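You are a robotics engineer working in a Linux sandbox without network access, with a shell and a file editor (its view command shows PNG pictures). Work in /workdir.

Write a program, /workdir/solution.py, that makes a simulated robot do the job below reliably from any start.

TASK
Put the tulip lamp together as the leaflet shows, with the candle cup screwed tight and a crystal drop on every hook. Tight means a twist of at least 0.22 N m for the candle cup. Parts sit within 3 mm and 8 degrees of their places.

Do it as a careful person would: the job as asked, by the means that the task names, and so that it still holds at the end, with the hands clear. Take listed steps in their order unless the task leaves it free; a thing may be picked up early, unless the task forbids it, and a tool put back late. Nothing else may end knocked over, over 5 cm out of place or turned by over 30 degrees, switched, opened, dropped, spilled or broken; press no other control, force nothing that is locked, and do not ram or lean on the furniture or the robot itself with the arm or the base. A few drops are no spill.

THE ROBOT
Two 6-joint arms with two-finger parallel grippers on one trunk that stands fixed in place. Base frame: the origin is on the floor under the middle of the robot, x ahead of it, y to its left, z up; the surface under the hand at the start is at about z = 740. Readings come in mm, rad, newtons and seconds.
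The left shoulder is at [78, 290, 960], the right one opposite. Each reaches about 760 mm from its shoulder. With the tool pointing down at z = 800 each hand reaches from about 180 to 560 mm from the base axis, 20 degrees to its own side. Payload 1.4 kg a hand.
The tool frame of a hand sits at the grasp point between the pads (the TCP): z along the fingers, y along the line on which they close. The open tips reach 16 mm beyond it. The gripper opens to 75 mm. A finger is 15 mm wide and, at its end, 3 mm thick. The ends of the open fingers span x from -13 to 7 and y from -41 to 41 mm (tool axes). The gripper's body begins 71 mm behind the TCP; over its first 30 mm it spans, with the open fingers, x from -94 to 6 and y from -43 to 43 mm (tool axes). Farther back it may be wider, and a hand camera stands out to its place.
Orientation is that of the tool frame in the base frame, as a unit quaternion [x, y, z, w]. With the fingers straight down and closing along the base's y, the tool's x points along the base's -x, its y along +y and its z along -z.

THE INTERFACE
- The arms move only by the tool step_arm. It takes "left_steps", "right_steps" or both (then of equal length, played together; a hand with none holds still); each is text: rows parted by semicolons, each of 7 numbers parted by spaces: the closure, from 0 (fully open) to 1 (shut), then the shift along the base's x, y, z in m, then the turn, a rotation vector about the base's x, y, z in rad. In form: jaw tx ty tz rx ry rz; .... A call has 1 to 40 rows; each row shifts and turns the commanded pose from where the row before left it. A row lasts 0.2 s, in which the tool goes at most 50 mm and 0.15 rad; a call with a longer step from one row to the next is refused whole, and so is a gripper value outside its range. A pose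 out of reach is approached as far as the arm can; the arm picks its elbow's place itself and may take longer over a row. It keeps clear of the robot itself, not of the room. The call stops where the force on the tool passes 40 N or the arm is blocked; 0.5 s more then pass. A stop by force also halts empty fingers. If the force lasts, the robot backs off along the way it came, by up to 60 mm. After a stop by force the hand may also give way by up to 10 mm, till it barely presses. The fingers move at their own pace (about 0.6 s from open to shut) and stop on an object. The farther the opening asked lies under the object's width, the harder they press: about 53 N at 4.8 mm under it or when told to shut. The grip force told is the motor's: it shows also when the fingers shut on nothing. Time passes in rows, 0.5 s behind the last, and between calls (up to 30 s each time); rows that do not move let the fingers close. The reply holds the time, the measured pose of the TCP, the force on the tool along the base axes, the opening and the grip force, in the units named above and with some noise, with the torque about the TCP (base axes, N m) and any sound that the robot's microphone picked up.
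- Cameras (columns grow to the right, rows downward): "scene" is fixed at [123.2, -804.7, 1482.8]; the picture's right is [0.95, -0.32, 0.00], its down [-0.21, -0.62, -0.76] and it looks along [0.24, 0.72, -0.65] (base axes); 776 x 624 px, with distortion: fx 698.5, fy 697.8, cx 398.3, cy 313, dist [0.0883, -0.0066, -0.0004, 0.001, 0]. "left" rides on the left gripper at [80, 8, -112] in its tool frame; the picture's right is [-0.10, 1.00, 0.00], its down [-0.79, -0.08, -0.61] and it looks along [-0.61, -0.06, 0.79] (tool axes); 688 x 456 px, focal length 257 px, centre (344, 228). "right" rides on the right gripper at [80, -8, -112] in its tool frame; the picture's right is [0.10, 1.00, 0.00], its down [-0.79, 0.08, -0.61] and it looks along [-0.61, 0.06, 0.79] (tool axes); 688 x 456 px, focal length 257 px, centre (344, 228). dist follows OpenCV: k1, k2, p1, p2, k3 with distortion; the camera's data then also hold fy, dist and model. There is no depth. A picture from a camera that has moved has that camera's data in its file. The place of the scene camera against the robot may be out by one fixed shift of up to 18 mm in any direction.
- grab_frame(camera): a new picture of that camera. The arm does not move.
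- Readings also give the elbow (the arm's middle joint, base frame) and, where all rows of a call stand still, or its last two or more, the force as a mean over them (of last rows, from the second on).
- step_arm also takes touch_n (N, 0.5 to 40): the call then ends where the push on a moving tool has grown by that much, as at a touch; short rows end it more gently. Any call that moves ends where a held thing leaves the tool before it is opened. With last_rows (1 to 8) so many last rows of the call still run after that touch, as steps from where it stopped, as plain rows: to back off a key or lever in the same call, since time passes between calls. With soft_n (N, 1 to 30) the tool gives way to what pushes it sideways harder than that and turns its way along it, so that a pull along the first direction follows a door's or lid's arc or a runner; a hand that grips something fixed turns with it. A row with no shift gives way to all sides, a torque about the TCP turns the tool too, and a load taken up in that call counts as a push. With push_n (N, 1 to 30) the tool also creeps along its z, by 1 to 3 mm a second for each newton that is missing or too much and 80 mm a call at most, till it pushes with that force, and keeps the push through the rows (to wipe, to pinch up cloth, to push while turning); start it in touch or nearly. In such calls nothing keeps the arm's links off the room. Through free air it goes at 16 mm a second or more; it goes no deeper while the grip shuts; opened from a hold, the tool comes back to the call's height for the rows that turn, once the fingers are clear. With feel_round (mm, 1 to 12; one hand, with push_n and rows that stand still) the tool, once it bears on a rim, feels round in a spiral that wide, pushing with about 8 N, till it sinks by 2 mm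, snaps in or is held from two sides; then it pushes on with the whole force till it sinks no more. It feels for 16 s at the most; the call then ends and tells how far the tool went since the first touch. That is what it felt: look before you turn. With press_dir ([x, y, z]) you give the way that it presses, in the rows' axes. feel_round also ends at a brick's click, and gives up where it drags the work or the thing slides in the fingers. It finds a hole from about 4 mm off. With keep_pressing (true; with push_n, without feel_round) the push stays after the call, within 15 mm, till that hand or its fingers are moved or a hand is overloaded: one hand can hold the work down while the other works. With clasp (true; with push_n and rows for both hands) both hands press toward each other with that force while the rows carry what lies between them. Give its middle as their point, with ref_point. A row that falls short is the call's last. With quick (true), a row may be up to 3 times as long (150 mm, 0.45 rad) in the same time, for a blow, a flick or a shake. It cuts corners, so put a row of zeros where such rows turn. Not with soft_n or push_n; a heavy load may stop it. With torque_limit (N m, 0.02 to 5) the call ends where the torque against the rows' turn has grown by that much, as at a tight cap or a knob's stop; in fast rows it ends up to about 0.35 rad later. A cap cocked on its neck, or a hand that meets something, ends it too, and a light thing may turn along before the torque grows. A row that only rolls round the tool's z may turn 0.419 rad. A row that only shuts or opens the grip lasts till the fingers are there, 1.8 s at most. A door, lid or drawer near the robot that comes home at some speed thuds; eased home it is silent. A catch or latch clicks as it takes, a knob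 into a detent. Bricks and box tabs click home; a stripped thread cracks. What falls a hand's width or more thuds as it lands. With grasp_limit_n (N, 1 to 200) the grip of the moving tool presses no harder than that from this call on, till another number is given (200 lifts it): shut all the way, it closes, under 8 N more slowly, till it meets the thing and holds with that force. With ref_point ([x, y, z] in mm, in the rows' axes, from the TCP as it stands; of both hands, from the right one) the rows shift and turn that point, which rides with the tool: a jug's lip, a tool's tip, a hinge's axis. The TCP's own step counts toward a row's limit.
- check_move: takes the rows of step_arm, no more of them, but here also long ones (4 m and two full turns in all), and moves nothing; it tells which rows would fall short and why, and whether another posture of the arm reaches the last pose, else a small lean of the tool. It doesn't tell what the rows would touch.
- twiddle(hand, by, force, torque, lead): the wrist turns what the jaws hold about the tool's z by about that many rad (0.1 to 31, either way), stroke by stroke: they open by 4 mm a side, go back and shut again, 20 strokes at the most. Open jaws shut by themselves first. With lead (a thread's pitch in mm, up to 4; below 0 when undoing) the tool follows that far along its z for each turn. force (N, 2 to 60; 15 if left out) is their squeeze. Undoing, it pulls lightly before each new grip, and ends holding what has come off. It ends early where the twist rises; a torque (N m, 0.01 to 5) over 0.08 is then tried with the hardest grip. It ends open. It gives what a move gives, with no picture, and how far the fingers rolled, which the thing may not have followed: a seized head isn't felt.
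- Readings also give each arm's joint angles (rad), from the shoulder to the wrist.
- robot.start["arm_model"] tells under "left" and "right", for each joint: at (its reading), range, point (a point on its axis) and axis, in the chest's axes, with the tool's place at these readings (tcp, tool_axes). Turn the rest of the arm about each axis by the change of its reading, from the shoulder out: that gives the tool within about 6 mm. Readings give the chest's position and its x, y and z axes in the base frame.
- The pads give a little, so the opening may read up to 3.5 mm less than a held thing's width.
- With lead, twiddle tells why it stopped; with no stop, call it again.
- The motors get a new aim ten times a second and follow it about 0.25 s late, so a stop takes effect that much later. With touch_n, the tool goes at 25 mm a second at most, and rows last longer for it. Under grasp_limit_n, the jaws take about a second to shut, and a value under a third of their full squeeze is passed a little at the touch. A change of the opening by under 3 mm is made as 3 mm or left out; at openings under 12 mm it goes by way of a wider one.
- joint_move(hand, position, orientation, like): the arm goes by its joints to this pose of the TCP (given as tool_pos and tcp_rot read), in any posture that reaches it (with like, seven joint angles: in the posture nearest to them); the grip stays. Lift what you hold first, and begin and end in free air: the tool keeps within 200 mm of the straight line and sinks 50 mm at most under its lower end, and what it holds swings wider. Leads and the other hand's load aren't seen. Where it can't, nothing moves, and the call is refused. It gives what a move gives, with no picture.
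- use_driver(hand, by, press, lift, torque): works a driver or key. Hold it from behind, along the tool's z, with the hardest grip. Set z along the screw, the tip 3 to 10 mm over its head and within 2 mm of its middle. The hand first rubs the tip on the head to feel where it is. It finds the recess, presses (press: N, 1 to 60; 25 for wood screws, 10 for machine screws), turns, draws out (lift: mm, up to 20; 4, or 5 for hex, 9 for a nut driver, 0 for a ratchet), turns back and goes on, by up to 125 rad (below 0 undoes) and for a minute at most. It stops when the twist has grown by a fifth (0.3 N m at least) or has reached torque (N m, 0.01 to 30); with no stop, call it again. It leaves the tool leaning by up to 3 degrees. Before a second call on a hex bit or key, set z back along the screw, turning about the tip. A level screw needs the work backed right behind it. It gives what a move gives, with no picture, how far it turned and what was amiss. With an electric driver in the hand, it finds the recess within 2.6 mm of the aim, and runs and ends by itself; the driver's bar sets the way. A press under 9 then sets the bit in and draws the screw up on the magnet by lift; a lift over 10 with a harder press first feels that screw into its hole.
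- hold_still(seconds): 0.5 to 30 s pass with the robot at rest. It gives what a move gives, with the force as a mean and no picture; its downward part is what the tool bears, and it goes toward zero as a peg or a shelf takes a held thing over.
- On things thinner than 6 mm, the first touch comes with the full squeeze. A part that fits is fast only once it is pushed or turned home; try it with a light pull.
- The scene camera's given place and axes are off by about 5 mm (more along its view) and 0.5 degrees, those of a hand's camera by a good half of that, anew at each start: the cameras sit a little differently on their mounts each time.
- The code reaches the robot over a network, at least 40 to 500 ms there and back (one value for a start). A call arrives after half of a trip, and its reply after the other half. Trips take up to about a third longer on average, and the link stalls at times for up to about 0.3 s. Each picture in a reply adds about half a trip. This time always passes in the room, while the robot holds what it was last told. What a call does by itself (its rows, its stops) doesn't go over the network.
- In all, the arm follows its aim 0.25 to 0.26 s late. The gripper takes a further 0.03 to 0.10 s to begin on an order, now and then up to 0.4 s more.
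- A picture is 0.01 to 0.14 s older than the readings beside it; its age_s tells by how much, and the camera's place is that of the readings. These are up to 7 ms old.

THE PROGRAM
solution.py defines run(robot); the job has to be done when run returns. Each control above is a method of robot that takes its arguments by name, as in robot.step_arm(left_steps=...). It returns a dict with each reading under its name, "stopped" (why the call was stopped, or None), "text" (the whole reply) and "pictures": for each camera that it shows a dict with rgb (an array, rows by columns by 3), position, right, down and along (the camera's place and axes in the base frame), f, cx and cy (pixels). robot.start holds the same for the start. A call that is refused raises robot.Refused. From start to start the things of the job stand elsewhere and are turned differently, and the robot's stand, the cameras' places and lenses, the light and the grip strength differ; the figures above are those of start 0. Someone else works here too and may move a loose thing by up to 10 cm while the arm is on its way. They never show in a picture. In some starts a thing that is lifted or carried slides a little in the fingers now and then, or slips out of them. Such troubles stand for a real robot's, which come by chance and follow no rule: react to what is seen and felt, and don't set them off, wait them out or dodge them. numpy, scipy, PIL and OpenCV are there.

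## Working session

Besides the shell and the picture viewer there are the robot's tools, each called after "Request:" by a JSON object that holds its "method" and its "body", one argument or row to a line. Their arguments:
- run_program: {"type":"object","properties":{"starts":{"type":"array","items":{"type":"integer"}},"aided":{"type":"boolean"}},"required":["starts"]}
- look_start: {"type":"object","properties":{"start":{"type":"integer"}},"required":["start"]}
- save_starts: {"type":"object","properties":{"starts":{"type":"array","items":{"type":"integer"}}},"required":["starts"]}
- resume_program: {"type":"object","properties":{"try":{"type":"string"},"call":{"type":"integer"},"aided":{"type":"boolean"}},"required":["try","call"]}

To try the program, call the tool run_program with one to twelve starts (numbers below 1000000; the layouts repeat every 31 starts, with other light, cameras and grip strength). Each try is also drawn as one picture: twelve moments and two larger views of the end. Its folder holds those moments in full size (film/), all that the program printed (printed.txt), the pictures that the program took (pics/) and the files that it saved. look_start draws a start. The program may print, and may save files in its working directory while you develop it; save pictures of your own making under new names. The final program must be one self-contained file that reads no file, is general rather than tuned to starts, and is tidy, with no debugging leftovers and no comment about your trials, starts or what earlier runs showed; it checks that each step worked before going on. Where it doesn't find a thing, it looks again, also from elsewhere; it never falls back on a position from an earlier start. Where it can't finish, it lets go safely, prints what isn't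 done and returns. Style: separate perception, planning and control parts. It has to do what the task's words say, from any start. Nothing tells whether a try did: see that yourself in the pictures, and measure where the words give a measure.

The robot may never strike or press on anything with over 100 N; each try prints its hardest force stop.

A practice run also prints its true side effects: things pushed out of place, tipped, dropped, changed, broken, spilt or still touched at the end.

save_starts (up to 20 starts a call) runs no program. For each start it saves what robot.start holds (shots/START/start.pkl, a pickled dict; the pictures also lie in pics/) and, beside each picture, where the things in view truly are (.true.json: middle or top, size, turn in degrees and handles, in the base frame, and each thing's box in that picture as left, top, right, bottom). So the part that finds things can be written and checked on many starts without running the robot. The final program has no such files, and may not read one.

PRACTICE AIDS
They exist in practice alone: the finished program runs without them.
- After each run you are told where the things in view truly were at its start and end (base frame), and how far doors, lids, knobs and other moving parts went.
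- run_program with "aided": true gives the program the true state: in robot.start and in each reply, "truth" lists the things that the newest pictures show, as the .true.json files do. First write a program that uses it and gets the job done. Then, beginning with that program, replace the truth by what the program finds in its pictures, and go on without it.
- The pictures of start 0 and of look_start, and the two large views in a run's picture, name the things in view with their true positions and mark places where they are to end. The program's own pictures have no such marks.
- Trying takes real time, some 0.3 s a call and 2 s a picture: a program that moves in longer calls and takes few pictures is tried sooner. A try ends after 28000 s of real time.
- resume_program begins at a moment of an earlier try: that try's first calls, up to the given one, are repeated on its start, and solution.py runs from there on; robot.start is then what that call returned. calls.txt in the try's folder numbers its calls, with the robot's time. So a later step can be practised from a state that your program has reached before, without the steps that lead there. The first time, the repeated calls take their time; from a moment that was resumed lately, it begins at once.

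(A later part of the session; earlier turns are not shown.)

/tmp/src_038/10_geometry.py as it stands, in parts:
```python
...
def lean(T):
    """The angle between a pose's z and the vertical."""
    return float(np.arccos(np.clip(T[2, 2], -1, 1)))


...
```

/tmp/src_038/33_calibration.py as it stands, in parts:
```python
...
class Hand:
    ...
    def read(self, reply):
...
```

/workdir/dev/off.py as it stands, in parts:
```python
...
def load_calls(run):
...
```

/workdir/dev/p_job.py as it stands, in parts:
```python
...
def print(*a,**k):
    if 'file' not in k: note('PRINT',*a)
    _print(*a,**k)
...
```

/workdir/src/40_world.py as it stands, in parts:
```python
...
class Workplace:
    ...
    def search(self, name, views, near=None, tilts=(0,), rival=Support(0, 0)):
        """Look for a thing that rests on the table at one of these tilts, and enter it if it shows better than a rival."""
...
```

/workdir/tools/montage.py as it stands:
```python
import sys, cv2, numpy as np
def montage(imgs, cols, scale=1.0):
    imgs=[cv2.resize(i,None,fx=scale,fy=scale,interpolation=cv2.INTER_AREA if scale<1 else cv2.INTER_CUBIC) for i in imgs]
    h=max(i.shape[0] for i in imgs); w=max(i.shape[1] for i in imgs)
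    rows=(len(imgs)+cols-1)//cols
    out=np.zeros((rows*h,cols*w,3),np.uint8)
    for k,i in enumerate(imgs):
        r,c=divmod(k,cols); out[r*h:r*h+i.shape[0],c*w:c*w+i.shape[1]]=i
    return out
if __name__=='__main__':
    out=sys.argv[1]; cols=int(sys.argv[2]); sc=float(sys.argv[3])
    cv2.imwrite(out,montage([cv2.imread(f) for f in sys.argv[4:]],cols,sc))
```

View /workdir/view/m.png

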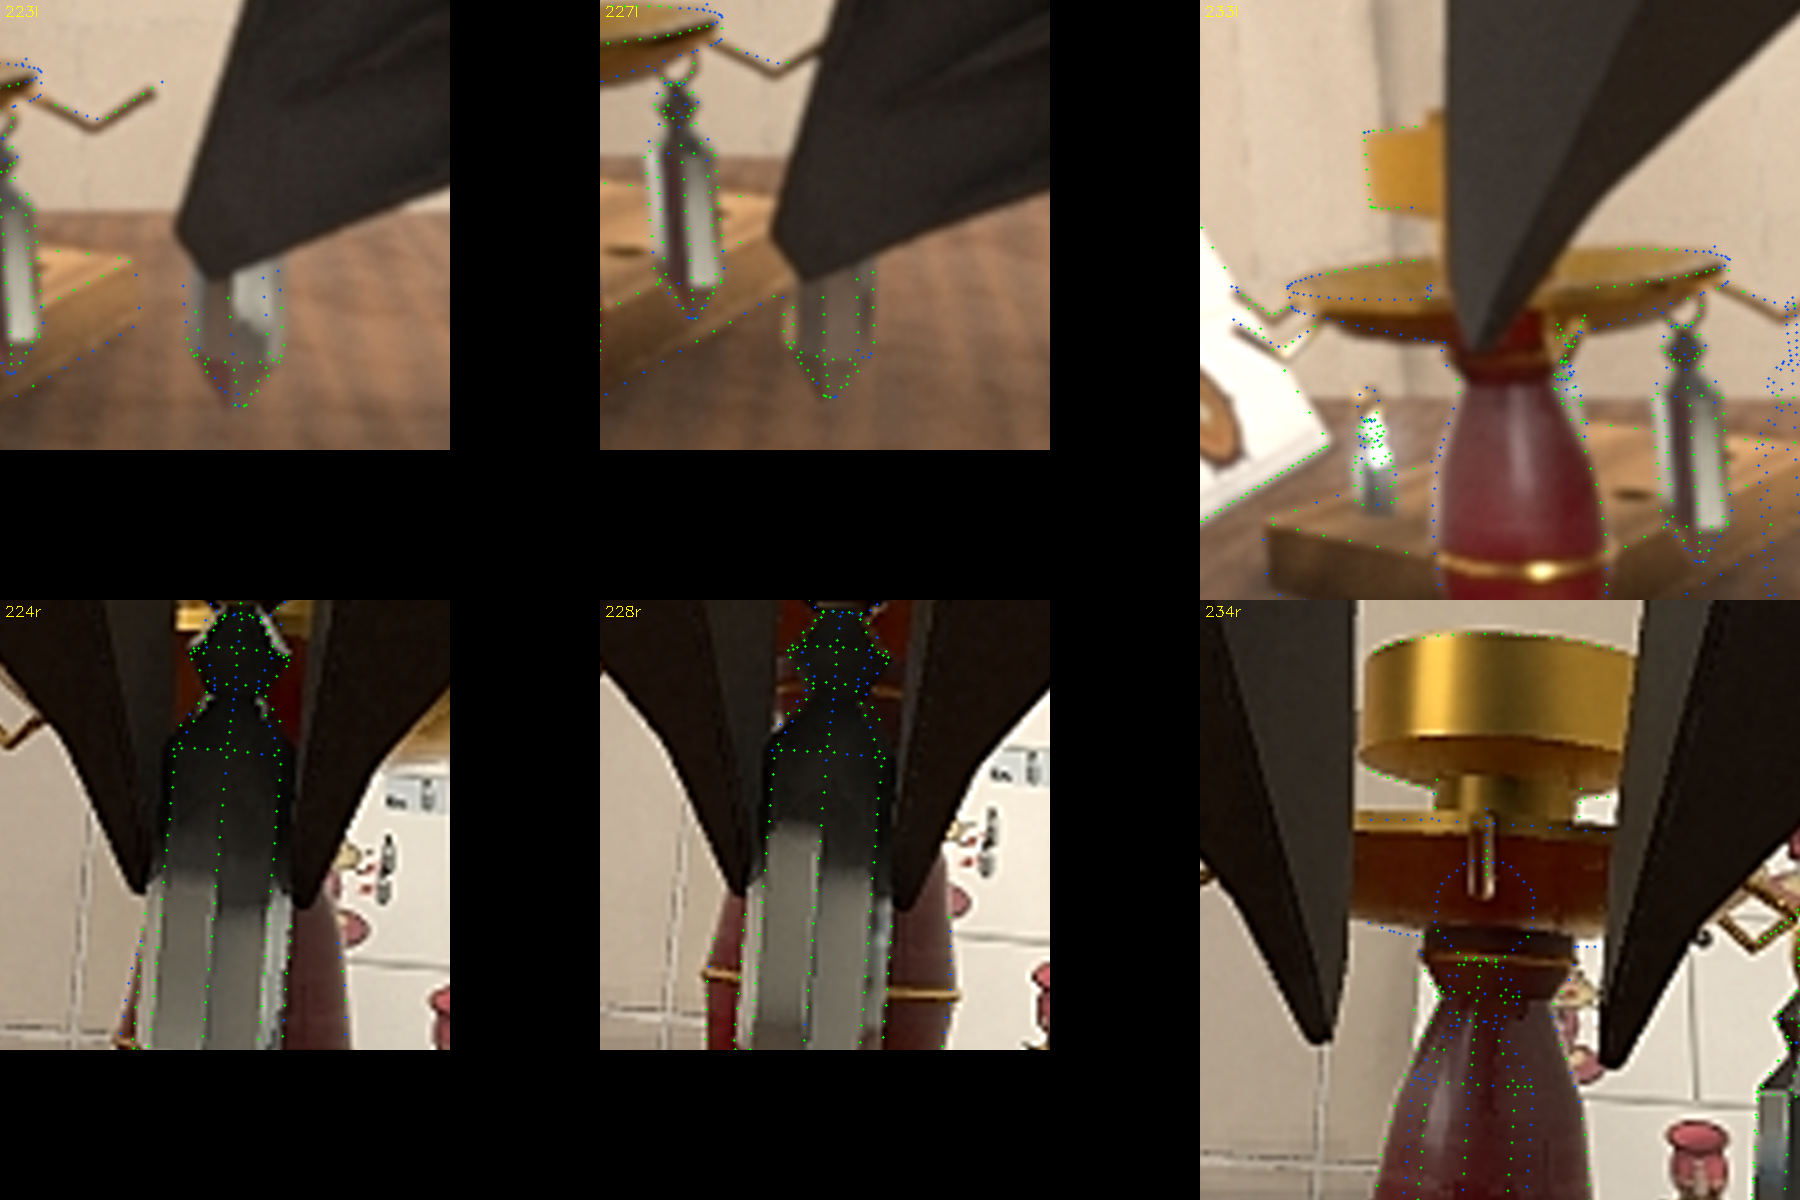

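```bash
cd /workdir && python3 dev/ov.py 040_start145 6 3 221,dish,45 224,dish,45 228,dish,45 221,dish,45,raw 224,dish,45,raw 228,dish,45,raw; python3 - <<'P'
exec(open('/workdir/dev/off.py').read())
for n,name,a,r in load_calls('runs/040_start145'):
    if 214<n<236:
        t=r.get('truth',[]); t=t.get('things',t) if isinstance(t,dict) else t
        c=[(x['centre'],x['tilt'],x['yaw'],x['foot_top_z']) for x in t if x['name']=='crystal drop' and x['centre'][0]<415]
        print(n,name,c,[(x['centre'],x['yaw'],x['tilt']) for x in t if x['name']=='drip dish'],r.get('right_opening'))
P
```

```text
215 step_arm [] [([464.0, -90.0, 877.0], 173.0, 0)] 14.8
216 grab_frame [] [([464.0, -90.0, 877.0], 173.0, 0)] None
217 step_arm [] [([464.0, -90.0, 877.0], 173.0, 0)] 14.5
218 step_arm [([371.0, -81.0, 853.0], 1, -7.0, [816.0, 891.0])] [([464.0, -90.0, 877.0], 173.0, 0)] 14.5
219 step_arm [([371.0, -81.0, 853.0], 1, -7.0, [816.0, 891.0])] [([464.0, -90.0, 877.0], 173.0, 0)] 14.5
220 grab_frame [([371.0, -81.0, 853.0], 1, -7.0, [816.0, 891.0])] [([464.0, -90.0, 877.0], 173.0, 0)] None
221 grab_frame [([371.0, -81.0, 853.0], 1, -7.0, [816.0, 891.0])] [([464.0, -90.0, 877.0], 173.0, 0)] None
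222 step_arm [([383.0, -82.0, 853.0], 5, -6.0, [815.0, 891.0])] [([464.0, -90.0, 877.0], 173.0, 0)] 14.5
223 grab_frame [([383.0, -82.0, 853.0], 5, -6.0, [815.0, 891.0])] [([464.0, -90.0, 877.0], 173.0, 0)] None
224 grab_frame [([383.0, -82.0, 853.0], 5, -6.0, [815.0, 891.0])] [([464.0, -90.0, 877.0], 173.0, 0)] None
225 step_arm [([382.0, -81.0, 852.0], 5, -6.0, [814.0, 890.0])] [([464.0, -90.0, 877.0], 173.0, 0)] 14.5
226 step_arm [([398.0, -84.0, 841.0], 5, -6.0, [803.0, 879.0])] [([464.0, -90.0, 877.0], 173.0, 0)] 14.5
227 grab_frame [([398.0, -84.0, 841.0], 5, -6.0, [803.0, 879.0])] [([464.0, -90.0, 877.0], 173.0, 0)] None
228 grab_frame [([398.0, -84.0, 841.0], 5, -6.0, [803.0, 879.0])] [([464.0, -90.0, 877.0], 173.0, 0)] None
229 step_arm [([402.0, -86.0, 838.0], 3, -7.0, [800.0, 875.0])] [([464.0, -90.0, 877.0], 173.0, 0)] 14.5
230 step_arm [([334.0, -70.0, 747.0], 90, 81.0, [737.0, 757.0])] [([464.0, -90.0, 877.0], 173.0, 0)] 29.6
231 step_arm [([334.0, -70.0, 747.0], 90, 81.0, [737.0, 757.0])] [([464.0, -90.0, 877.0], 173.0, 0)] 29.6
232 step_arm [([334.0, -70.0, 747.0], 90, 81.0, [737.0, 757.0])] [([464.0, -90.0, 877.0], 173.0, 0)] 29.6
233 grab_frame [([334.0, -70.0, 747.0], 90, 81.0, [737.0, 757.0])] [([464.0, -90.0, 877.0], 173.0, 0)] None
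234 grab_frame [([334.0, -70.0, 747.0], 90, 81.0, [737.0, 757.0])] [([464.0, -90.0, 877.0], 173.0, 0)] None
235 step_arm [([334.0, -70.0, 747.0], 90, 81.0, [737.0, 757.0])] [([464.0, -90.0, 877.0], 173.0, 0)] 29.6
```

View /workdir/view/m.png

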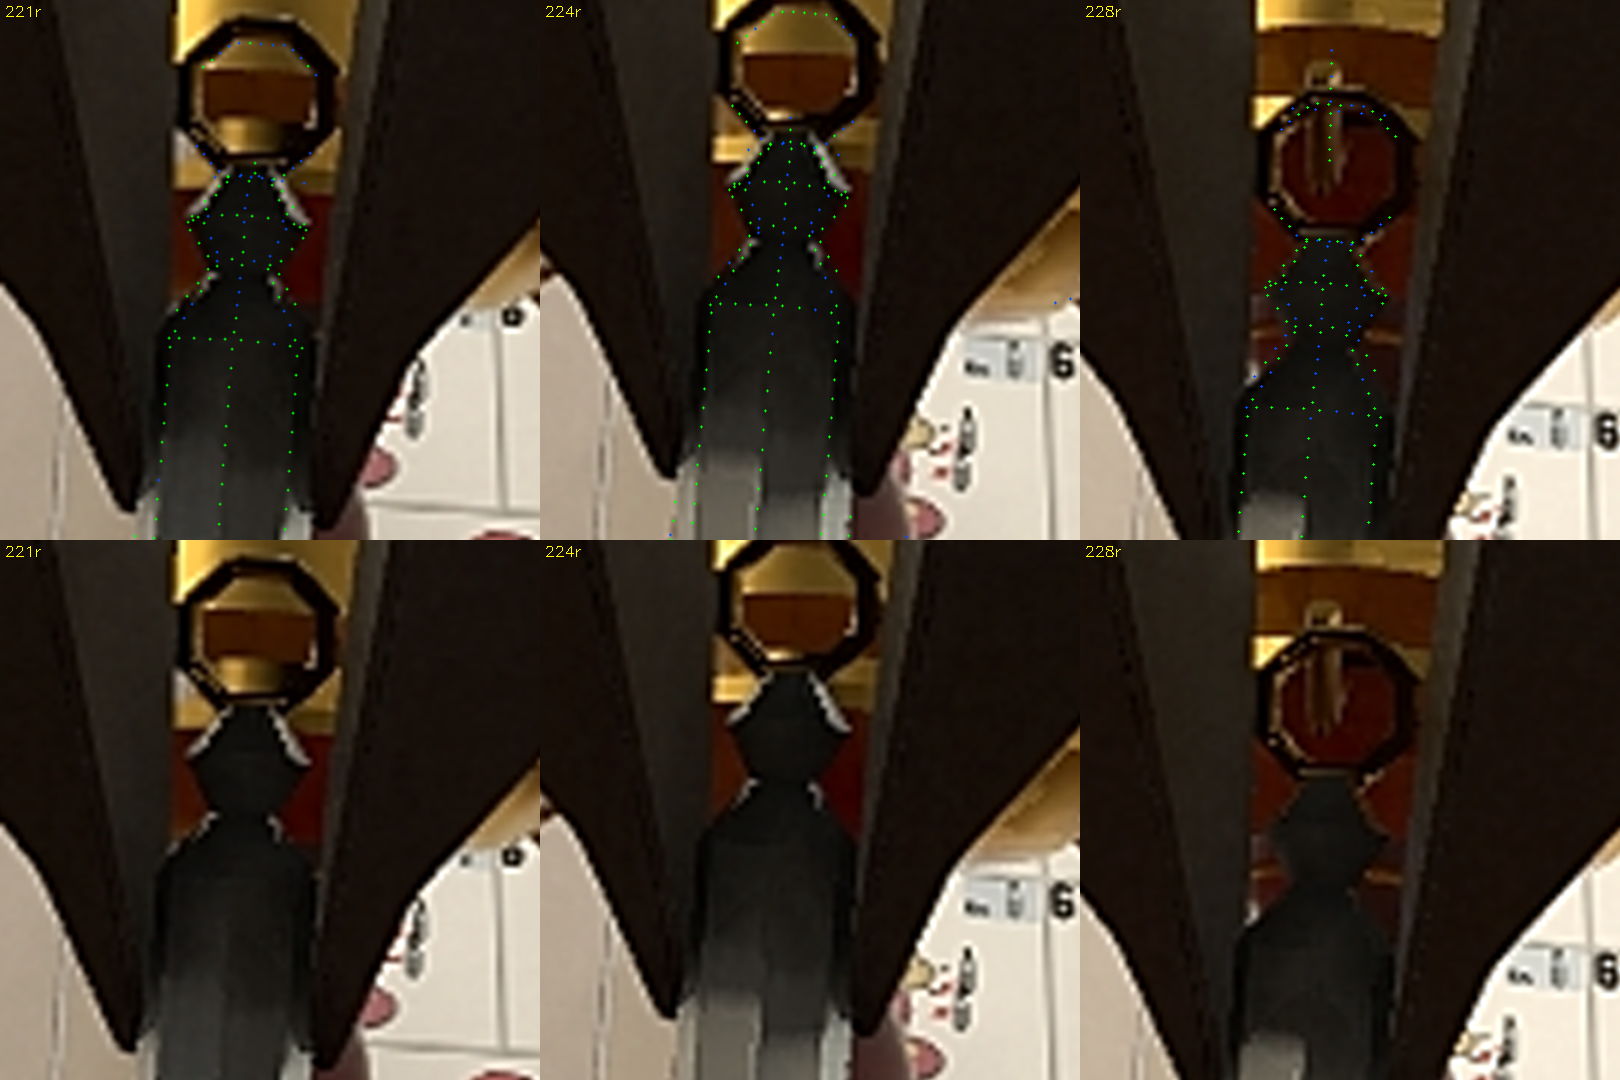

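```bash
cd /workdir && cat tools/stat_hang.py | head -40; python3 tools/stat_hang.py 040 | cut -c1-200 | tail -70; sed -n 1,77p src/25_parts.py
```

```text
import glob,re,sys
for f in sorted(glob.glob('/workdir/runs/%s*/log.txt'%sys.argv[1])):
    L=open(f).read().split('\n'); out=[]; cur=None
    for i,l in enumerate(L):
        m=re.search(r'c hang drop (\d)',l)
        if m: cur=m.group(1)
        if 'let_go' in l and 'dish' in l:
            x=next((y for y in L[i:] if 'look' in y),''); m=re.search(r'dr%s:(\d+)/(\d+)'%cur,x); out.append(m.group(1)+'/'+m.group(2) if m else '-')
    print(f.split('/')[-2],*out)
040_start131 78/394 78/394 78/394 75/394 76/390 78/390
040_start138 84/385 83/385 86/391 75/390 75/390 81/392
040_start140 75/405 75/410 77/403 80/388 80/394 80/388
040_start141 69/372 73/398 57/381 70/401 65/405 72/393
040_start142 79/394 77/388 76/400 76/400 77/390 78/388
040_start144 83/397 82/402 81/395 86/389 65/387 79/389
040_start145 75/394 24/392
040_start146 76/394 73/394 75/402 77/402 78/394 77/394
FOOT_PROFILE = [(0, 0, RED, 0), (54, 0, RED, 0), (58.3, 4, BRASS, 0), (56.3, 6.9, RED, 1), (44, 13, RED, 0),
                (30, 18, BRASS, 1), (15, 25, BRASS, 0), (3.9, 27, PLAIN, 0), (3.9, 150.3, PLAIN, 0),
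                (2.7, 151.7, PLAIN, 0), (0, 151.7, PLAIN, 0)]
STEM_HALF = [(5.4, 0), (13.6, 0), (13.6, 6.5), (9.8, 13.2), (15.6, 27.5), (18.2, 39)]
STEM_PROFILE = ([(r, z, RED, 0) for r, z in STEM_HALF + [(19, 50)]]
                + [(r, 100 - z, RED, r < 6) for r, z in STEM_HALF[::-1]] + [(5.4, 0, RED, 0)])
DISH_PROFILE = [(4.2, 0, BRASS, 0), (20, 0, BRASS, 0), (47, 9, BRASS, 0), (47.5, 13.2, BRASS, 0), (30, 4, BRASS, 0),
                (16, 3, BRASS, 0), (16, 10.5, BRASS, 1), (4.2, 10.5, BRASS, 1), (4.2, 0, BRASS, 0)]
CUP_PROFILE = [(0, 0, BRASS, 0), (13, 0, BRASS, 0), (13, 18, BRASS, 0), (27.2, 19.2, BRASS, 0),
               (27.5, 36.3, BRASS, 0), (23.5, 35.7, BRASS, 1), (23.5, 23, BRASS, 0), (13.5, 23, BRASS, 0),
               (13.6, 40.4, BRASS, 1), (10.3, 39.9, BRASS, 1), (10.3, 23, BRASS, 0), (0, 23, BRASS, 0)]
CANDLE_PROFILE = [(0, 0, WAX, 0), (10, 0, WAX, 0), (10, 72, WAX, 0), (2.5, 80, WAX, 0), (0, 80, WAX, 0)]
SHADE_PROFILE = [(20, 0, RED, 0), (22, 0, RED, 0), (22, 18, RED, 0), (32.2, 30.4, RED, 0), (38.7, 45, RED, 0),
                 (39, 60, RED, 0), (35.6, 80, RED, 0), (33, 97.5, RED, 0), (36, 110, RED, 0), (42.5, 119, BRASS, 1),
                 (44.2, 120.7, BRASS, 0), (42.5, 122, BRASS, 0), (40.5, 121, RED, 1), (31, 97.5, RED, 0),
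                 (37, 55, RED, 0), (20, 18, RED, 0), (20, 0, RED, 0)]
DROP_PROFILES = [[(0, 0), (8, 12), (8, 44), (2.9, 52)], [(2.9, 52), (5.8, 55.5), (2.4, 60)]]     # prism and bead
HOOK = np.array([(49.5, 7.8), (58.8, 3.9), (70.5, 12.0)])      # root, valley and tip, as (r, z) of the dish
EYE_HEIGHT, EYE_RADIUS = 66.8, 7.0
EYE_PLAY = 4.2                                                 # how far a hook can be off the eye's middle
RACK_HEIGHT = 28.0
SHADE_LIP, SHADE_FLARE = (39.0, 115.0), 24 * DEG               # (r, z) of the flared lip, and its lean


def hook_paths(hook):
    return [[level(k * 60 * DEG) * r + UP * z for r, z in hook] for k in range(6)]


def faceted(profile):
    return Block([level(k * 45 * DEG) * r + UP * z for r, z in profile for k in range(8 if r else 1)], GLASS)


def eye_path(height, radius):
    return [[(0, radius * np.sin(a), height + radius * np.cos(a)) for a in (np.arange(9) + 0.5) * 45 * DEG]]


SHAPES = {
    "foot": Shape(Lathe(FOOT_PROFILE)),
    "stem": Shape(Lathe(STEM_PROFILE)),
    "dish": Shape(Lathe(DISH_PROFILE), Wires(hook_paths(HOOK), 1.2, BRASS)),
    "cup": Shape(Lathe(CUP_PROFILE)),
    "candle": Shape(Lathe(CANDLE_PROFILE)),
    "shade": Shape(Lathe(SHADE_PROFILE)),
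    "drop": Shape(*map(faceted, DROP_PROFILES), Wires(eye_path(EYE_HEIGHT, EYE_RADIUS), 1.0, BRASS)),
    "rack": Shape(box((-65, -105, 0), (65, 105, RACK_HEIGHT), BEECH)),
    "block": Shape(box((-30, -30, 0), (30, 30, 25), BEECH)),
    "leaflet": Shape(slab([(-96, 4), (-93, 2), (45, 265), (48, 263)], 210, PALE),
                     slab([(-80, 0), (96, 0), (48, 240)], 150, PLAIN), spacing=25.0),
}
RACK_HOLES = [(x, y, 5.0) for x in (-35, 35) for y in (-70, 0, 70)]


MASSES = {"foot": 0.7, "stem": 0.08, "dish": 0.06, "cup": 0.05, "candle": 0.02, "shade": 0.06, "drop": 0.015}    # kg
ROD_TOP = 151.7
SEATS = {"stem": 30.0, "dish": 130.0, "cup": 140.0, "candle": 163.0, "shade": 163.0}     # heights on the foot
# The heights on the foot at which a part's lower end is clear of the lamp, and at which it begins to fit.
TOPS = {"stem": ROD_TOP, "dish": ROD_TOP, "cup": ROD_TOP, "candle": SEATS["cup"] + 40, "shade": SEATS["candle"] + 82}
ENTRIES = dict(TOPS, shade=SEATS["cup"] + 36)
THREAD_START = 143.5

# The tilts, in degrees, at which a part can come to rest when it has fallen over.
FALLEN = {"stem": [90], "cup": [90, 52, 180], "candle": [90], "shade": [88, 180], "drop": [90]}


def kind_of(name):
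    return name.split()[0]


def rest_tilt(name, T):
    """Of the tilts at which a thing can rest, the one nearest to this pose's."""
    return min([0] + FALLEN.get(kind_of(name), []), key=lambda tilt: abs(tilt * DEG - lean(T)))


def resting(kind, tilt):
    """The pose of a thing that rests on the origin, tilted toward x. A drop lies on one of its facets."""
    shape, R = SHAPES[kind], rotation([0, tilt * DEG, 0]) @ rotation(UP * (kind == "drop") * 22.5 * DEG)
    return pose(-(R @ shape.middle) * (1, 1, 0) - (shape.cloud @ R[2]).min() * UP, R) if tilt else np.eye(4)
```

```bash
cd /workdir && cat > tools/stat_thread.py <<'P'
import glob,re,sys,numpy as np
R=[]
for f in sorted(x for p in sys.argv[1:] for x in glob.glob('/workdir/runs/%s*/log.txt'%p)):
    L=open(f).read().split('\n')
    for i,l in enumerate(L):
        if 'let_go' in l and 'dish' in l:
            looks=[y for y in L[max(0,i-22):i] if 'look LR' in y][-3:]; row=[]
            for y in looks:
                m=re.search(r'\| drop \d eye r(\S+) side(\S+) z(\S+) lean(\S+) c\[\s*(\S+)\s+(\S+?)\s*\] z(\S+) TRUE c\[\s*(\S+)\s+(\S+?)\s*\] z(\S+) t(\d+)',y)
                if m:
                    r,s,z,le,cx,cy,cz,tx,ty,tz,tt=map(float,m.groups()); row.append('r%.1f s%+.1f z%4.1f l%.1f/%d dr%+.1f dz%+.1f'%(r,s,z,le,tt,np.hypot(tx,ty)-np.hypot(cx,cy),tz-cz))
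            print(f.split('/')[-2][-3:],l[:4],' | '.join(row[-2:]))
P
python3 tools/stat_thread.py 040
```

```text
131  218 r80.0 s+2.9 z14.6 l1.3/3 dr+0.6 dz+0.5 | r57.3 s+1.2 z 6.3 l1.3/2 dr+0.8 dz+0.5
131  258 r79.9 s+1.9 z13.1 l1.3/3 dr+1.0 dz+0.9 | r58.3 s-0.6 z 3.8 l1.9/1 dr+1.4 dz+1.2
131  297 r78.6 s+0.5 z11.6 l0.7/4 dr+0.4 dz+0.4 | r58.6 s-0.5 z 5.6 l0.1/3 dr+0.6 dz+0.3
131  337 r78.3 s+1.8 z13.4 l1.0/3 dr+0.7 dz+0.8 | r58.7 s+1.1 z 5.4 l0.3/3 dr+0.7 dz+0.7
131  376 r78.4 s+2.2 z14.2 l1.0/3 dr+0.8 dz-0.4 | r60.5 s+1.8 z 5.1 l0.9/3 dr+0.2 dz-0.3
131  417 r79.7 s+1.5 z13.7 l1.3/3 dr+1.3 dz+0.0 | r58.2 s+1.3 z 6.0 l0.5/2 dr+1.4 dz+0.8
138  211 r79.3 s-0.6 z13.8 l0.5/1 dr+1.6 dz+1.5 | r60.6 s+0.2 z 4.5 l0.7/2 dr+1.5 dz+1.6
138  250 r79.7 s-1.3 z13.1 l0.5/3 dr+0.3 dz+0.2 | r59.6 s-0.8 z 6.1 l0.7/3 dr+0.1 dz+0.2
138  288 r78.0 s-1.1 z13.9 l0.2/0 dr+0.5 dz+0.6 | r58.8 s-0.2 z 5.0 l0.8/0 dr+0.7 dz+0.6
138  314 r77.6 s+0.4 z13.7 l0.7/2 dr+1.4 dz-0.7 | r60.1 s-1.3 z 4.0 l0.3/3 dr+1.1 dz-1.0
138  353 r78.6 s+0.9 z12.8 l1.1/3 dr+0.8 dz-1.3 | r59.2 s+0.0 z 4.1 l0.6/2 dr+0.8 dz-0.9
138  382 r76.9 s-1.0 z14.2 l3.0/2 dr+1.5 dz+0.0 | r57.5 s-0.3 z 7.1 l1.9/5 dr+2.5 dz-0.7
140  206 r80.2 s-1.4 z12.6 l0.6/1 dr+1.4 dz-0.1 | r58.9 s-1.0 z 4.4 l0.6/3 dr+1.5 dz-0.1
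140  232 r77.5 s+0.8 z12.9 l0.7/1 dr+1.1 dz-0.5 | r58.9 s+0.9 z 5.4 l1.0/1 dr+1.1 dz-0.1
140  271 r78.3 s-0.3 z13.3 l0.4/2 dr+0.7 dz-0.3 | r59.6 s+2.4 z 6.8 l0.4/2 dr+0.3 dz+0.3
140  300 r80.3 s-2.4 z14.5 l0.5/2 dr+1.4 dz-0.6 | r60.6 s-0.0 z 5.6 l0.2/2 dr+1.4 dz-0.8
140  338 r78.4 s+0.5 z13.2 l0.5/1 dr+0.3 dz+0.4 | r58.8 s+0.5 z 6.1 l0.8/2 dr+0.0 dz+0.5
140  366 r80.5 s-2.3 z12.8 l0.9/2 dr+0.3 dz-0.2 | r60.9 s+0.1 z 4.5 l0.4/1 dr+0.5 dz+0.1
141  286 r77.2 s+0.1 z16.0 l1.4/2 dr-0.6 dz-0.3 | r58.7 s+1.3 z 6.7 l1.1/3 dr-0.1 dz-1.2
141  326 r78.4 s-1.5 z14.7 l0.7/1 dr+0.0 dz+0.1 | r58.0 s-2.2 z 4.5 l2.4/1 dr+0.4 dz-0.6
141  353 r80.0 s-0.2 z14.9 l1.5/0 dr-0.8 dz+0.4 | r60.2 s+2.1 z 6.0 l1.5/2 dr-0.1 dz+0.4
141  392 r76.6 s-2.6 z14.1 l0.3/2 dr+0.3 dz+0.6 | r56.2 s-0.6 z 6.8 l3.1/2 dr+2.0 dz+0.6
141  419 r78.4 s+1.4 z15.9 l0.7/1 dr-0.1 dz+0.8 | r59.9 s+1.0 z 5.8 l1.2/1 dr-0.2 dz+0.9
141  458 r78.3 s-2.0 z12.9 l0.9/2 dr+0.4 dz+0.9 | r57.0 s-1.0 z 5.2 l1.8/1 dr+0.6 dz+0.5
142  221 r77.3 s-0.3 z12.6 l1.1/2 dr+1.2 dz+0.3 | r57.6 s-0.0 z 5.5 l0.8/1 dr+1.2 dz+0.6
142  262 r76.3 s+1.5 z14.2 l1.3/3 dr+1.2 dz+0.6 | r59.3 s-0.4 z 4.3 l0.5/4 dr+1.2 dz+0.7
142  301 r77.1 s-0.1 z13.1 l0.7/5 dr+1.6 dz+0.0 | r58.9 s+1.0 z 5.6 l0.9/6 dr+1.4 dz-0.5
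142  342 r78.1 s+1.8 z12.2 l0.4/6 dr+1.6 dz+0.0 | r60.0 s+1.0 z 5.6 l2.3/7 dr+1.3 dz+0.5
142  383 r75.5 s+1.2 z14.1 l1.6/4 dr+1.5 dz+1.2 | r60.8 s-0.1 z 5.5 l3.4/7 dr+0.9 dz+0.7
142  421 r78.8 s+0.2 z12.4 l0.5/2 dr+0.1 dz+0.8 | r58.2 s+1.7 z 5.1 l1.6/2 dr+0.9 dz+1.1
144  209 r74.7 s-3.5 z14.8 l2.3/4 dr+2.6 dz+0.1 | r61.3 s-1.7 z 6.9 l4.2/10 dr+2.3 dz-0.1
144  248 r79.2 s+0.7 z11.0 l1.6/2 dr+1.9 dz+1.6 | r57.9 s+0.2 z 6.7 l1.0/3 dr+1.3 dz+1.1
144  287 r75.8 s+0.6 z14.0 l1.9/2 dr+2.2 dz+1.4 | r56.4 s-0.1 z 7.8 l2.4/4 dr+2.4 dz+0.7
144  325 r78.5 s-0.4 z11.4 l0.7/2 dr+1.1 dz+0.3 | r60.6 s+0.3 z 3.9 l1.0/3 dr+0.8 dz+0.8
144  365 r77.5 s+0.3 z15.3 l1.5/7 dr+2.5 dz-0.2 | r60.7 s-0.2 z 5.8 l2.2/6 dr+1.9 dz+0.2
144  403 r78.4 s+0.9 z12.5 l0.7/2 dr+0.3 dz+0.6 | r59.5 s+2.3 z 4.8 l0.3/3 dr+0.9 dz+0.2
145  202 r76.6 s-0.5 z12.6 l2.1/3 dr+2.9 dz+0.5 | r61.6 s-0.1 z 5.6 l3.1/6 dr+1.9 dz-0.5
145  229 r78.4 s+1.0 z13.3 l0.7/5 dr+2.4 dz-0.4 | r65.3 s+1.0 z 1.5 l2.4/5 dr+1.9 dz-0.7
146  197 r79.1 s+2.6 z11.6 l0.8/2 dr+1.2 dz+0.3 | r59.5 s+2.4 z 4.2 l0.5/2 dr+1.4 dz+0.6
146  235 r80.1 s+0.7 z11.3 l0.2/1 dr+1.6 dz-0.1 | r59.8 s+0.5 z 4.4 l0.9/1 dr+1.6 dz+0.8
146  274 r80.2 s-0.3 z11.0 l0.4/1 dr+1.1 dz-0.1 | r58.8 s+0.9 z 4.7 l0.4/1 dr+0.7 dz+0.4
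146  312 r79.6 s+1.4 z12.2 l0.1/2 dr+0.8 dz+0.1 | r59.4 s+0.4 z 3.4 l1.1/2 dr+1.0 dz-0.1
146  349 r79.4 s+0.9 z11.4 l0.4/2 dr+0.5 dz-0.8 | r58.8 s+1.0 z 4.3 l0.2/2 dr+0.5 dz+0.3
146  388 r78.8 s-0.1 z12.1 l0.4/2 dr+0.7 dz+0.3 | r59.2 s+0.8 z 3.5 l0.5/2 dr+1.4 dz-0.1
```

```bash
cd /workdir && sed -n 250,540p src/50_planning.py
```

```text
    return tool


def drawn_in(hand, tool):
    """The tool moved toward the arm's base, if the arm is too short for it as it is."""
    nearer = [shifted(tool, distance * unit((hand.base() - tool[:3, 3]) * (1, 1, 0))) for distance in range(0, 41, 4)]
    return next((T for T in nearer if hand.kinematics.slack(hand.posture_for(T)) > 0.02), tool)


def on_cup(T, hold, turn):
    return upright(T[0, 3], T[1, 3], turn, T[2, 3]) @ hold.tool


def longest_run(flags):
    """The indices of the longest unbroken stretch of true flags that lie on a circle."""
    best, run = [], []
    for k in list(range(len(flags))) * 2:
        run = (run + [k])[-len(flags):] if flags[k] else []
        best = max(best, run, key=len)
    return best


def spaced(spots, costs, count, spacing=40.0):
    """The cheapest places that keep a distance from each other, as (cost, place) pairs."""
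    kept = []
    for k in np.argsort(costs):
        if len(kept) < count and all(np.linalg.norm(spots[k] - other) > spacing for _, other in kept):
            kept.append((costs[k], spots[k]))
    return kept


class Planner:
    """Chooses holds, places and viewpoints."""

    def __init__(self, place):
        self.place = place

    # ---- errands

    @staticmethod
    def lowered(name, goal, rise, met=(), turns=range(0, 360, 10)):
        goals = [goal @ upright(0, 0, turn * DEG, 0) for turn in turns]
        return Errand(name, [Way(0, shifted(each, rise * UP), each) for each in goals], met)

    def onto_table(self, name, spot):
        return self.lowered(name, upright(*spot[:2]), 30)

    def onto_lamp(self, name):
        goal = self.place.pose("foot") @ pose(SEATS[name] * UP)
        return self.lowered(name, goal, TOPS[name] + 18 - SEATS[name], self.place.family("foot"))

    @staticmethod
    def onto_hook(name, hooks):
        attitudes = [((twist / 9) ** 2 + tip / 8, rotation([0, tip * DEG, 0]) @ rotation(UP * (turn + twist) * DEG))
                     for turn in (0, 180) for twist in (0, -5, 5, -14, 14) for tip in (0, 7, 14)]
        return Errand(name, [Way(cost, at_hook(hook, attitude, HOOK[2] + (22, 1)), at_hook(hook, attitude))
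                             for hook in hooks for cost, attitude in attitudes], ["dish"])

    def putting_down(self, name, hands, lying):
        """Errands, with their costs, that put a part where one of these hands reaches it well."""
        place, kind = self.place, kind_of(name)
        spots, room, reaches = self.free_spots(name)
        reach = np.min([reaches[place.hands.index(hand)] for hand in hands], axis=0)
        spots = spaced(spots, np.abs(reach - 410) / 60 + crampedness(room), 10)
        if kind == "drop":
            errands = [(abs(turn) / 30, self.lowered(name, place.pose("rack") @ hole, 30, ["rack"], (turn, turn + 180)))
                       for hole in place.free_holes(name) for turn in (0, 20, -20, 40, -40, 65, -65, 90)]
        else:
            errands = [(cost, self.onto_table(name, spot)) for cost, spot in spots]
        return errands + [(cost + 3, self.lowered(name, upright(*spot[:2], turn * DEG) @ resting(kind, tilt), 30))
                          for tilt in FALLEN.get(kind, [])[:lying] for cost, spot in spots[:4] for turn in range(0, 360, 45)]

    def aside(self, hand):
        """The handiest errand that rids a hand of what it holds, or None."""
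        return cheapest(self.putting_down(hand.held.name, [hand], True),
                        lambda errand: self.put(errand, hand, hand.held.frame.local(), hand.hold.opening)[0])[1]

    def fetching(self, name, making_way_for=None):
        """The errand that brings a part to where it is best taken anew for the lamp, or None."""
        fallen, holds = rest_tilt(name, self.place.pose(name)) > 0, self.holds_for(name, far=True)

        def surcharge(errand):
            cost, later = self.pick(errand, holds)[0], self.supposing(name, errand.ways[0].goal)
            if cost == np.inf or making_way_for and not later.can_lift(making_way_for):
                return np.inf
            return max(cost + min(later.pick_to_fit(name)[0], 30 if fallen else np.inf) - 9, 0)
        return cheapest(self.putting_down(name, self.place.hands, fallen), surcharge)[1]

    def clearing(self, name):
        """The errand that takes away a loose part which keeps the hands from this one, or None."""
        loose_parts = [other for other in SEATS if other != name and self.place.things[other].frame.parent is None]
        errands = (self.fetching(other, name) for other in loose_parts if self.without([other]).can_lift(name))
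        return next(filter(None, errands), None)

    def rise_to_clear(self, name):
        """How far to lift a part so that it is free of the table, the rack or the lamp."""
        T = self.place.pose(name)
        offset = (T - self.place.pose("foot"))[:3, 3]
        if name in TOPS and np.hypot(*offset[:2]) < 25:
            return max(TOPS[name] + 18 - offset[2], 1)
        wanted = 47 if lean(T) > 1 else 32
        return np.clip(wanted + 5 - height_over_table((self.place.things[name].shape, T)), 1, wanted)

    def way_out(self, name):
        """The poses through which a held part gets free of the hook, or of whatever else it is at."""
        place, T = self.place, self.place.pose(name)
        if kind_of(name) == "drop":
            hook = place.hook(place.hook_near(T))
            eye = apply(inverse(hook) @ T, EYE_HEIGHT * UP)[::2]
            if np.linalg.norm(eye - HOOK[1]) < 20:
                points = [HOOK[1]] * bool(eye[0] < HOOK[1, 0] + 3) + [HOOK[2] + (2, 1), HOOK[2] + (22, 1)]
                return [at_hook(hook, (inverse(hook) @ T)[:3, :3], point) for point in points]
        return [shifted(T, self.rise_to_clear(name) * UP)]

    # ---- taking and putting

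    def holds_for(self, name, far=False):
        kind = kind_of(name)
        return fallen_holds_of(kind) if rest_tilt(name, self.place.pose(name)) else holds_of(kind) + far_holds_of(kind) * far

    def pick(self, errand, holds=None):
        """The best way to take a part for an errand, with its cost."""
        place, name, T = self.place, errand.name, self.place.pose(errand.name)
        candidates, later, grazed = [], {}, ["table"] + ["rack"] * (rest_tilt(name, T) > 0)
        for hand, hold in product(place.hands, holds or self.holds_for(name)):
            step = 180 if kind_of(name) == "drop" else 60 if hold.width < 3 else 10
            for turn in range(0, 360, step):
                tool = upright(0, 0, turn * DEG, 0) @ hold.tool
                candidates.append((strain(hand, hand.posture_for(T @ tool)) + hold.cost, Pick(hand, hold, tool)))

        def surcharge(pick):
            hand, hold, tool = pick.hand, pick.hold, T @ pick.tool
            if later.get((hand, id(hold))) == np.inf:
                return np.inf
            clearance = Clearance(place, hand, hold.opening, felt=[name], grazed=grazed)
            postures = [hand.posture_for(each) for each in (tool, drawn_back(hand, tool, 25), drawn_back(hand, tool))]
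            if min(hand.kinematics.slack(q) for q in postures + [hand.posture_for(shifted(tool, 30 * UP))]) < 0.03:
                return np.inf
            cost = crowding(clearance.least(postures, 3))
            if cost < np.inf and errand.ways and (hand, id(hold)) not in later:
                later[hand, id(hold)] = self.put(errand, hand, hold.scoop @ inverse(hold.tool), hold.opening)[0] - 0.3
            return cost + later.get((hand, id(hold)), 0)
        return cheapest(candidates, surcharge)

    def put(self, errand, hand, grip, opening):
        """The best way for a part that has the pose `grip` in the hand, with its cost."""
        load, back = (self.place.things[errand.name].shape, grip), inverse(grip)
        clearance = Clearance(self.place, hand, opening, load, met=errand.met, grazed=["table"], absent=[errand.name])

        def postures(way):
            return [hand.posture_for(T @ back) for T in (way.goal, way.start)]
        ahead = [way for way in errand.ways if (way.goal - way.start)[:3, 3] @ (way.goal @ back)[:3, 2] > 0
                 and strain(hand, hand.posture_for(way.goal @ back)) < np.inf]
        return cheapest([(way.cost + max(strain(hand, q) for q in postures(way)), way) for way in ahead],
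                        lambda way: crowding(clearance.least(postures(way), 2), 2))

    def turning(self, wanted):
        """A hand and hold that turn the cup clockwise, with the turn to begin at and the longest stroke."""
        T, step = self.place.pose("cup"), 10 * DEG
        candidates = []
        for hand, hold in product(self.place.hands, holds_of("cup")):
            postures = [hand.posture_for(on_cup(T, hold, k * step)) for k in range(36)]
            run = longest_run([strain(hand, q) < 2.2 for q in postures])
            if len(run) > 3:
                candidates.append((hold.cost + max(wanted / step / len(run), 1), (hand, hold, postures, run)))

        def surcharge(candidate):
            hand, hold, postures, run = candidate
            clearance = Clearance(self.place, hand, hold.opening, felt=["cup"])
            before, run[:] = len(run), longest_run([k in run and clearance(postures[k], 6) >= 6 for k in range(36)])
            return max(wanted / step / len(run), 1) - max(wanted / step / before, 1) if len(run) > 3 else np.inf
        best = cheapest(candidates, surcharge)[1]
        if best is None:
            return None
        hand, hold, _, run = best
        stroke = min(wanted, (len(run) - 1) * step)
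        return hand, hold, run[0] * step + ((len(run) - 1) * step + stroke) / 2, stroke

    def without(self, names):
        """A planner for the workplace as it would be without these things."""
        place = self.place.imagined()
        for name in names:
            del place.things[name]
        return Planner(place)

    def bare(self):
        return self.without(self.place.carried_by("dish"))

    def can_lift(self, name):
        return self.pick(Errand(name, [], ()), self.holds_for(name, far=True))[1] is not None

    def pick_to_fit(self, name):
        """The best way to take a part for the lamp, with its cost, were the lamp turned to suit."""
        if kind_of(name) != "drop":
            return self.pick(self.onto_lamp(name))
        return self.bare().pick(self.onto_hook(name, [self.place.hook(0, turn * DEG) for turn in range(0, 360, 20)]))

    def next_drop(self):
        """Of the drops that don't hang yet, the nearest one that can be taken, else the nearest, with the cost."""
        names = sorted(self.place.unhung(), key=lambda name: self.place.pose(name)[0, 3])
        costs = ((name, self.pick_to_fit(name)[0]) for name in names)
        return next((each for each in costs if each[1] < np.inf), (names[0], np.inf))

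    def turn_for(self, name):
        """How far to turn the lamp clockwise, so that a free hook suits the way in which a drop can be taken."""
        place, pick, bare, step = self.place, self.pick_to_fit(name)[1], self.bare(), 10 * DEG
        costs = np.array([bare.put(self.onto_hook(name, [place.hook(0, k * step)]), pick.hand, inverse(pick.hold.tool),
                                   pick.hold.opening)[0] for k in range(36)])
        ease = np.maximum(costs.min() + 1.0 - costs, 0) ** 0.5
        gains = [sum(ease[(6 * number - k) % 36] for number in place.free_hooks()) for k in range(36)]
        return 0.0 if gains[0] > 0.4 else (2 + np.argmax((gains - np.arange(36) / 30)[2:])) * step

    def viewpoint(self, hand, points, beside, keep_off=(), across=None, slope=0.0):
        """A posture from which a hand's camera sees these points well: looking down by `slope`, across a line of sight."""
        place, target = self.place, np.mean(points, axis=0)
        mount = hand.calibration.mount.local()
        clearance = Clearance(place, hand, hand.opening, load_of(hand), other_arm=beside + list(keep_off))
        screens = list(clearance.things.values()) + beside + TRUNK_SCREENS
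        eyes = [target + distance * (np.cos(rise) * level(azimuth) + np.sin(rise) * UP) for distance in (170, 220, 290)
                for rise in slope + np.array([8, 22, 40]) * DEG for azimuth in np.arange(0, 360, 15) * DEG]
        tools = [pose(eye, tool_axes(heading(target - eye) + aside * DEG, tilt * DEG)) @ pose(-mount[:3, 3])
                 for eye in eyes if np.hypot(*(eye - hand.base())[:2]) < 520
                 for aside, tilt in product((-32, 0, 32), (10, 30, 50, 70))]

        def cost_of(tool):
            camera = tool @ mount
            local = apply(inverse(camera), points)
            slopes = np.abs(local[:, :2]) / np.maximum(local[:, 2:], 1)
            if (slopes > (1.1, 0.75)).any():
                return np.inf
            sight = target - camera[:3, 3]
            alike = 0 if across is None else (unit(sight * (1, 1, 0)) @ unit(across * (1, 1, 0))) ** 2
            return np.linalg.norm(sight) / 100 + 3 * alike + 1.5 * (unit(sight)[2] + 1.5 * slope) ** 2 + 0.5 * slopes.max()
        options = [(cost_of(tool), tool) for tool in tools]
        options = [(cost, hand.posture_for(tool)) for cost, tool in options if cost < np.inf]
        candidates = [(cost + strain(hand, q), q) for cost, q in options] + [(cost_of(hand.tool()) - 0.6, hand.q)]

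        def surcharge(q):
            tool = hand.tool_at(q)
            eye, hidden = apply(tool, mount[:3, 3]), np.zeros(len(points), bool)
            fronts = points + 22 * unit(eye - points)
            for shape, T in screens + [(finger_shape(round(hand.opening), 3), tool), (PALM, tool)]:
                hidden |= shape.hides(apply(inverse(T), eye), apply(inverse(T), fronts))
            return np.inf if hidden.mean() > 0.7 else 5 * hidden.mean() + crowding(clearance(q, 14), 14)
        return cheapest([each for each in candidates if each[0] < np.inf], surcharge)[1]

    # ---- places on the table

    def free_spots(self, name):
        """Places on the table with room for a thing, the room that each has, and how far it is from each arm."""
        place, grid = self.place, Grid((260, -420), (620, 421), 15.0)
        cloud = place.things[name].shape.cloud
        radius, room = np.hypot(*cloud[:, :2].T).max(), np.full(len(grid.points), 150.0)
        for other, body in place.things.items():
            if other not in place.family(name) and all(body is not hand.held for hand in place.hands):
                local = inverse(body.frame.world())
                for z in (5, 35, 110):
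                    room = np.minimum(room, body.shape.distance(apply(local, grid.points + z * UP), 150))
        good = (room > radius + 8) & (place.table.margin(grid.points) > min(radius, 60) + 12)
        spots = grid.points[good]
        return spots, room[good], np.array([np.hypot(*(spots - hand.base())[:, :2].T) for hand in place.hands])

    def supposing(self, name, T):
        """A planner for the workplace as it would be with a thing resting there."""
        place = self.place.imagined()
        place.attach(name, None, T, loose(0, 0))
        return Planner(place)

    def lamp_spot(self):
        """Where to build: within one hand's reach from above and the other's from the side, with room."""
        spots, room, reaches = self.free_spots("foot")
        near, far = np.sort(reaches, axis=0)
        to_rack = reaches[np.argmin([np.linalg.norm(hand.base() - self.place.pose("rack")[:3, 3]) for hand in self.place.hands])]
        costs = (np.maximum(near - 385, 0) / 50 + np.maximum(near - 480, 0) / 10 + np.maximum(300 - near, 0) / 40
                 + np.maximum(far - 540, 0) / 50 + np.maximum(450 - to_rack, 0) / 15 + crampedness(room))

        def surcharge(spot):
            moving = self.pick(self.onto_table("foot", spot))[0]
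            return np.inf if moving == np.inf else self.supposing("foot", upright(*spot[:2])).hindrance()
        return cheapest(spaced(spots, costs, 10), surcharge)[1]

    def hindrance(self):
        """Build the lamp in thought, and add up the costs of the steps that aren't easy."""
        place, total = self.place, 0.0
        for name in ("stem", "dish", "cup", "candle", "shade"):
            total += np.clip(self.pick_to_fit(name)[0] - 4, 0, 6)
            place.attach(name, place.things["foot"].frame, pose(SEATS[name] * UP), loose(0, 0))
            if name == "cup":
                total += 20 * (self.turning(210 * DEG) is None)
                total += np.clip(self.next_drop()[1] - 6, 0, 12)
        return total
```

```bash
cd /workdir && sed -n 60,168p src/60_control.py; sed -n 60,130p src/33_calibration.py
```

```text
            after = self.hand.kinematics.forward(self.command)
            step = difference(before, after)
            pieces = int(max(np.linalg.norm(step[:3]) / 49, np.linalg.norm(step[3:]) / 0.148)) + 1
            rows += [np.r_[self.closure, step[:3] / 1000 / pieces, step[3:] / pieces]] * pieces
            before = after
        return rows

    def learn(self, goal, joints, gain):
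        """Take part of a free move's miss as lasting."""
        self.bias = np.clip(self.bias + gain * joints * np.clip(goal - self.hand.q, -0.015, 0.015), -0.05, 0.05)


class Motion:
    """Plays paths on the robot and keeps the hands' readings fresh."""

    def __init__(self, robot, hands):
        self.robot, self.hands = robot, hands
        self.drives = {hand: Drive(hand) for hand in hands}
        self.reply = robot.start

    def _take(self, reply):
        self.reply = reply
        for hand in self.hands:
            hand.read(reply)
        return reply

    def _play(self, hand, commands, **options):
        """Returns why the call stopped, or None."""
        rows = self.drives[hand].rows(commands)
        for first in range(0, len(rows), 40):
            text = "; ".join(" ".join(f"{x:.7f}" for x in row) for row in rows[first:first + 40])
            reply = self._take(self.robot.step_arm(**{f"{hand.name}_steps": text}, **options))
            stopped = reply["stopped"] or ("out of reach" if "out of reach" in reply["text"] else None)
            lost = hand.held if hand.held and not hand.grips() else None
            if lost:
                lost.frame.seat(lost.frame.world(), loose(0, 0))
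                hand.held = None
            if stopped:
                self.resume(hand)
            if lost:
                raise Trouble(f"the {lost.name} slipped out")
            if stopped:
                return stopped
        return None

    def resume(self, hand):
        """After a call that ended where it chose to, make the command the present posture."""
        drive = self.drives[hand]
        drive.command = drive.rest(hand.q)
        T = hand.kinematics.forward(drive.command)
        try:
            self._take(self.robot.joint_move(
                hand=hand.name, position=T[:3, 3].tolist(), orientation=Rotation.from_matrix(T[:3, :3]).as_quat().tolist(),
                like=list(self.reply[f"{hand.name}_joint angles"])))
        except self.robot.Refused:
            drive.command = hand.q.copy()

    def follow(self, hand, path, speed=200.0, free=True, **options):
        """Go through postures at about this speed in mm/s. Returns why the call stopped, or None."""
        drive, start = self.drives[hand], hand.q
        commands = drive.commands_along(timed(hand.kinematics, [start] + list(path), speed))
        stopped = self._play(hand, commands + commands[-1:] * 2 + [drive.rest(path[-1])] * free, **options)
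        if free and not stopped:
            drive.learn(path[-1], np.abs(path[-1] - start) > 0.012, 0.35)
        return stopped

    def relax(self, hand):
        """Stop pressing on whatever the hand touches."""
        self._play(hand, [self.drives[hand].aim(hand.q)])

    def bear_down(self, hand, force):
        """Push straight down with this force, also through the moves that follow."""
        drive, commands = self.drives[hand], []
        if force != drive.push:
            for drive.push in np.linspace(drive.push, force, 5)[1:]:
                commands.append(drive.aim(hand.q))
            self._play(hand, commands)

    def nudge(self, hand, change):
        """Move joints by a few mrad."""
        drive = self.drives[hand]
        change = np.where(np.abs(change) > 0.001, change, 0)
        goal = hand.q + change
        self._play(hand, drive.pulse(change))
        drive.learn(goal, change != 0, 0.8)

    def jaws(self, hand, opening, force=200):
        drive = self.drives[hand]
        drive.closure = float(np.clip(1 - opening / FULL_OPENING, 0, 1))
        self._play(hand, [drive.command] * 2, grasp_limit_n=force)

    def twist(self, hand):
        """How hard the hand turns clockwise, seen from above."""
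        return self.reply[f"{hand.name}_moment"][2]


def timed(kinematics, path, speed, row_time=0.2):
    """Postures a row apart along a path, easing in and out."""
    path = np.array(path)
    poses = [kinematics.forward(q) for q in path]
    steps = np.array([difference(a, b) for a, b in zip(poses, poses[1:])])
    lengths = np.max([np.linalg.norm(steps[:, :3], axis=1), 300 * np.linalg.norm(steps[:, 3:], axis=1),
                      300 * np.abs(np.diff(path, axis=0)).max(1)], axis=0) + 1e-6
    way = np.r_[0, np.cumsum(lengths)]
    count = int(way[-1] / (speed * row_time)) + 1
    ease = [0.3, 0.7] if count > 2 else []
    pace = np.array(ease + [1.0] * (count - len(ease)) + ease[::-1])
    stops = np.cumsum(pace) / pace.sum() * way[-1]
    return np.transpose([np.interp(stops, way, joint) for joint in path.T])
            self._chain = self.calibration.kinematics.chain(self.mean + self.basis @ self.calibration.unknowns.value)
        return self._chain

    def world(self):
        return self.calibration.stand.world() @ self.chain()[0]

    def all_unknowns(self):
        return [self.calibration.unknowns, self.calibration.stand.unknowns]

    def jacobian(self, columns, count):
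        _, points, axes = self.chain()
        J = self.calibration.stand.jacobian(columns, count)
        J[:, columns[self.calibration.unknowns]] += np.c_[np.cross(points, axes), axes].T @ self.basis
        return J


class Hand:
    """What is known of one arm now: its readings, its true pose and what it holds."""

    PLAY = np.array([0.6, 0.6, 0.6, 0.0025, 0.0025, 0.0025])    # what the calibration leaves open

    def __init__(self, name, start):
        self.name = name
        self.side = 1 if name == "left" else -1
        self.kinematics = Kinematics(start["arm_model"][name], np.array(start["chest position"]))
        self.calibration = Calibration(self.kinematics, start["pictures"][name])
        self.frame = Frame(np.eye(4))
        self.held = self.hold = None
        self.q = self.opening = None
        self.read(start)

    def read(self, reply):
        angles, position, quaternion, elbow, self.opening = (
            reply[f"{self.name}_{key}"] for key in ("joint angles", "tool_pos", "tcp_rot", "elbow", "opening"))
        q = self.kinematics.posture(angles, position, quaternion, elbow)
        kept = 0.0 if self.q is None else np.exp(-np.abs(q - self.q).max() / 0.5)
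        play = np.eye(4) if self.q is None else blend(np.eye(4), self.frame.parent.local(), kept)
        self.q = q
        self.frame.parent = Frame(play, self.PLAY, ToolFrame(self.calibration, q))

    def grips(self):
        """Whether the fingers stand as they should on the part that they were last sent to."""
        return max(self.hold.width - 5, 0.4) < self.opening < self.hold.width + 3

    def tool(self):
        return self.frame.world()

    def tool_at(self, q):
        return self.calibration.true_tool(q) @ self.frame.parent.local()

    def posture_for(self, T):
        return self.calibration.reading_for(T @ inverse(self.frame.parent.local()))

    def point_jacobian(self, point):
        """How each joint moves a point that rides with the tool."""
        _, points, axes = self.kinematics.chain(self.calibration.true_joints(self.q))
        return np.cross(axes, point - points).T

    def base(self):
        return self.kinematics.points[0]

    def screens(self, opening=None):
        """The parts of the hand that may hide things from a camera."""
        fingers = finger_shape(round(self.opening if opening is None else opening), 3)
        return [Body(self.name, shape, self.frame.parent, fitted=False) for shape in (fingers, PALM)]

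    def link_screens(self):
        solids = self.kinematics.link_solids(self.calibration.true_joints(self.q)) + [(STALK, self.tool())]
        return [Body(self.name, shape, Frame(T), fitted=False) for shape, T in solids]
```

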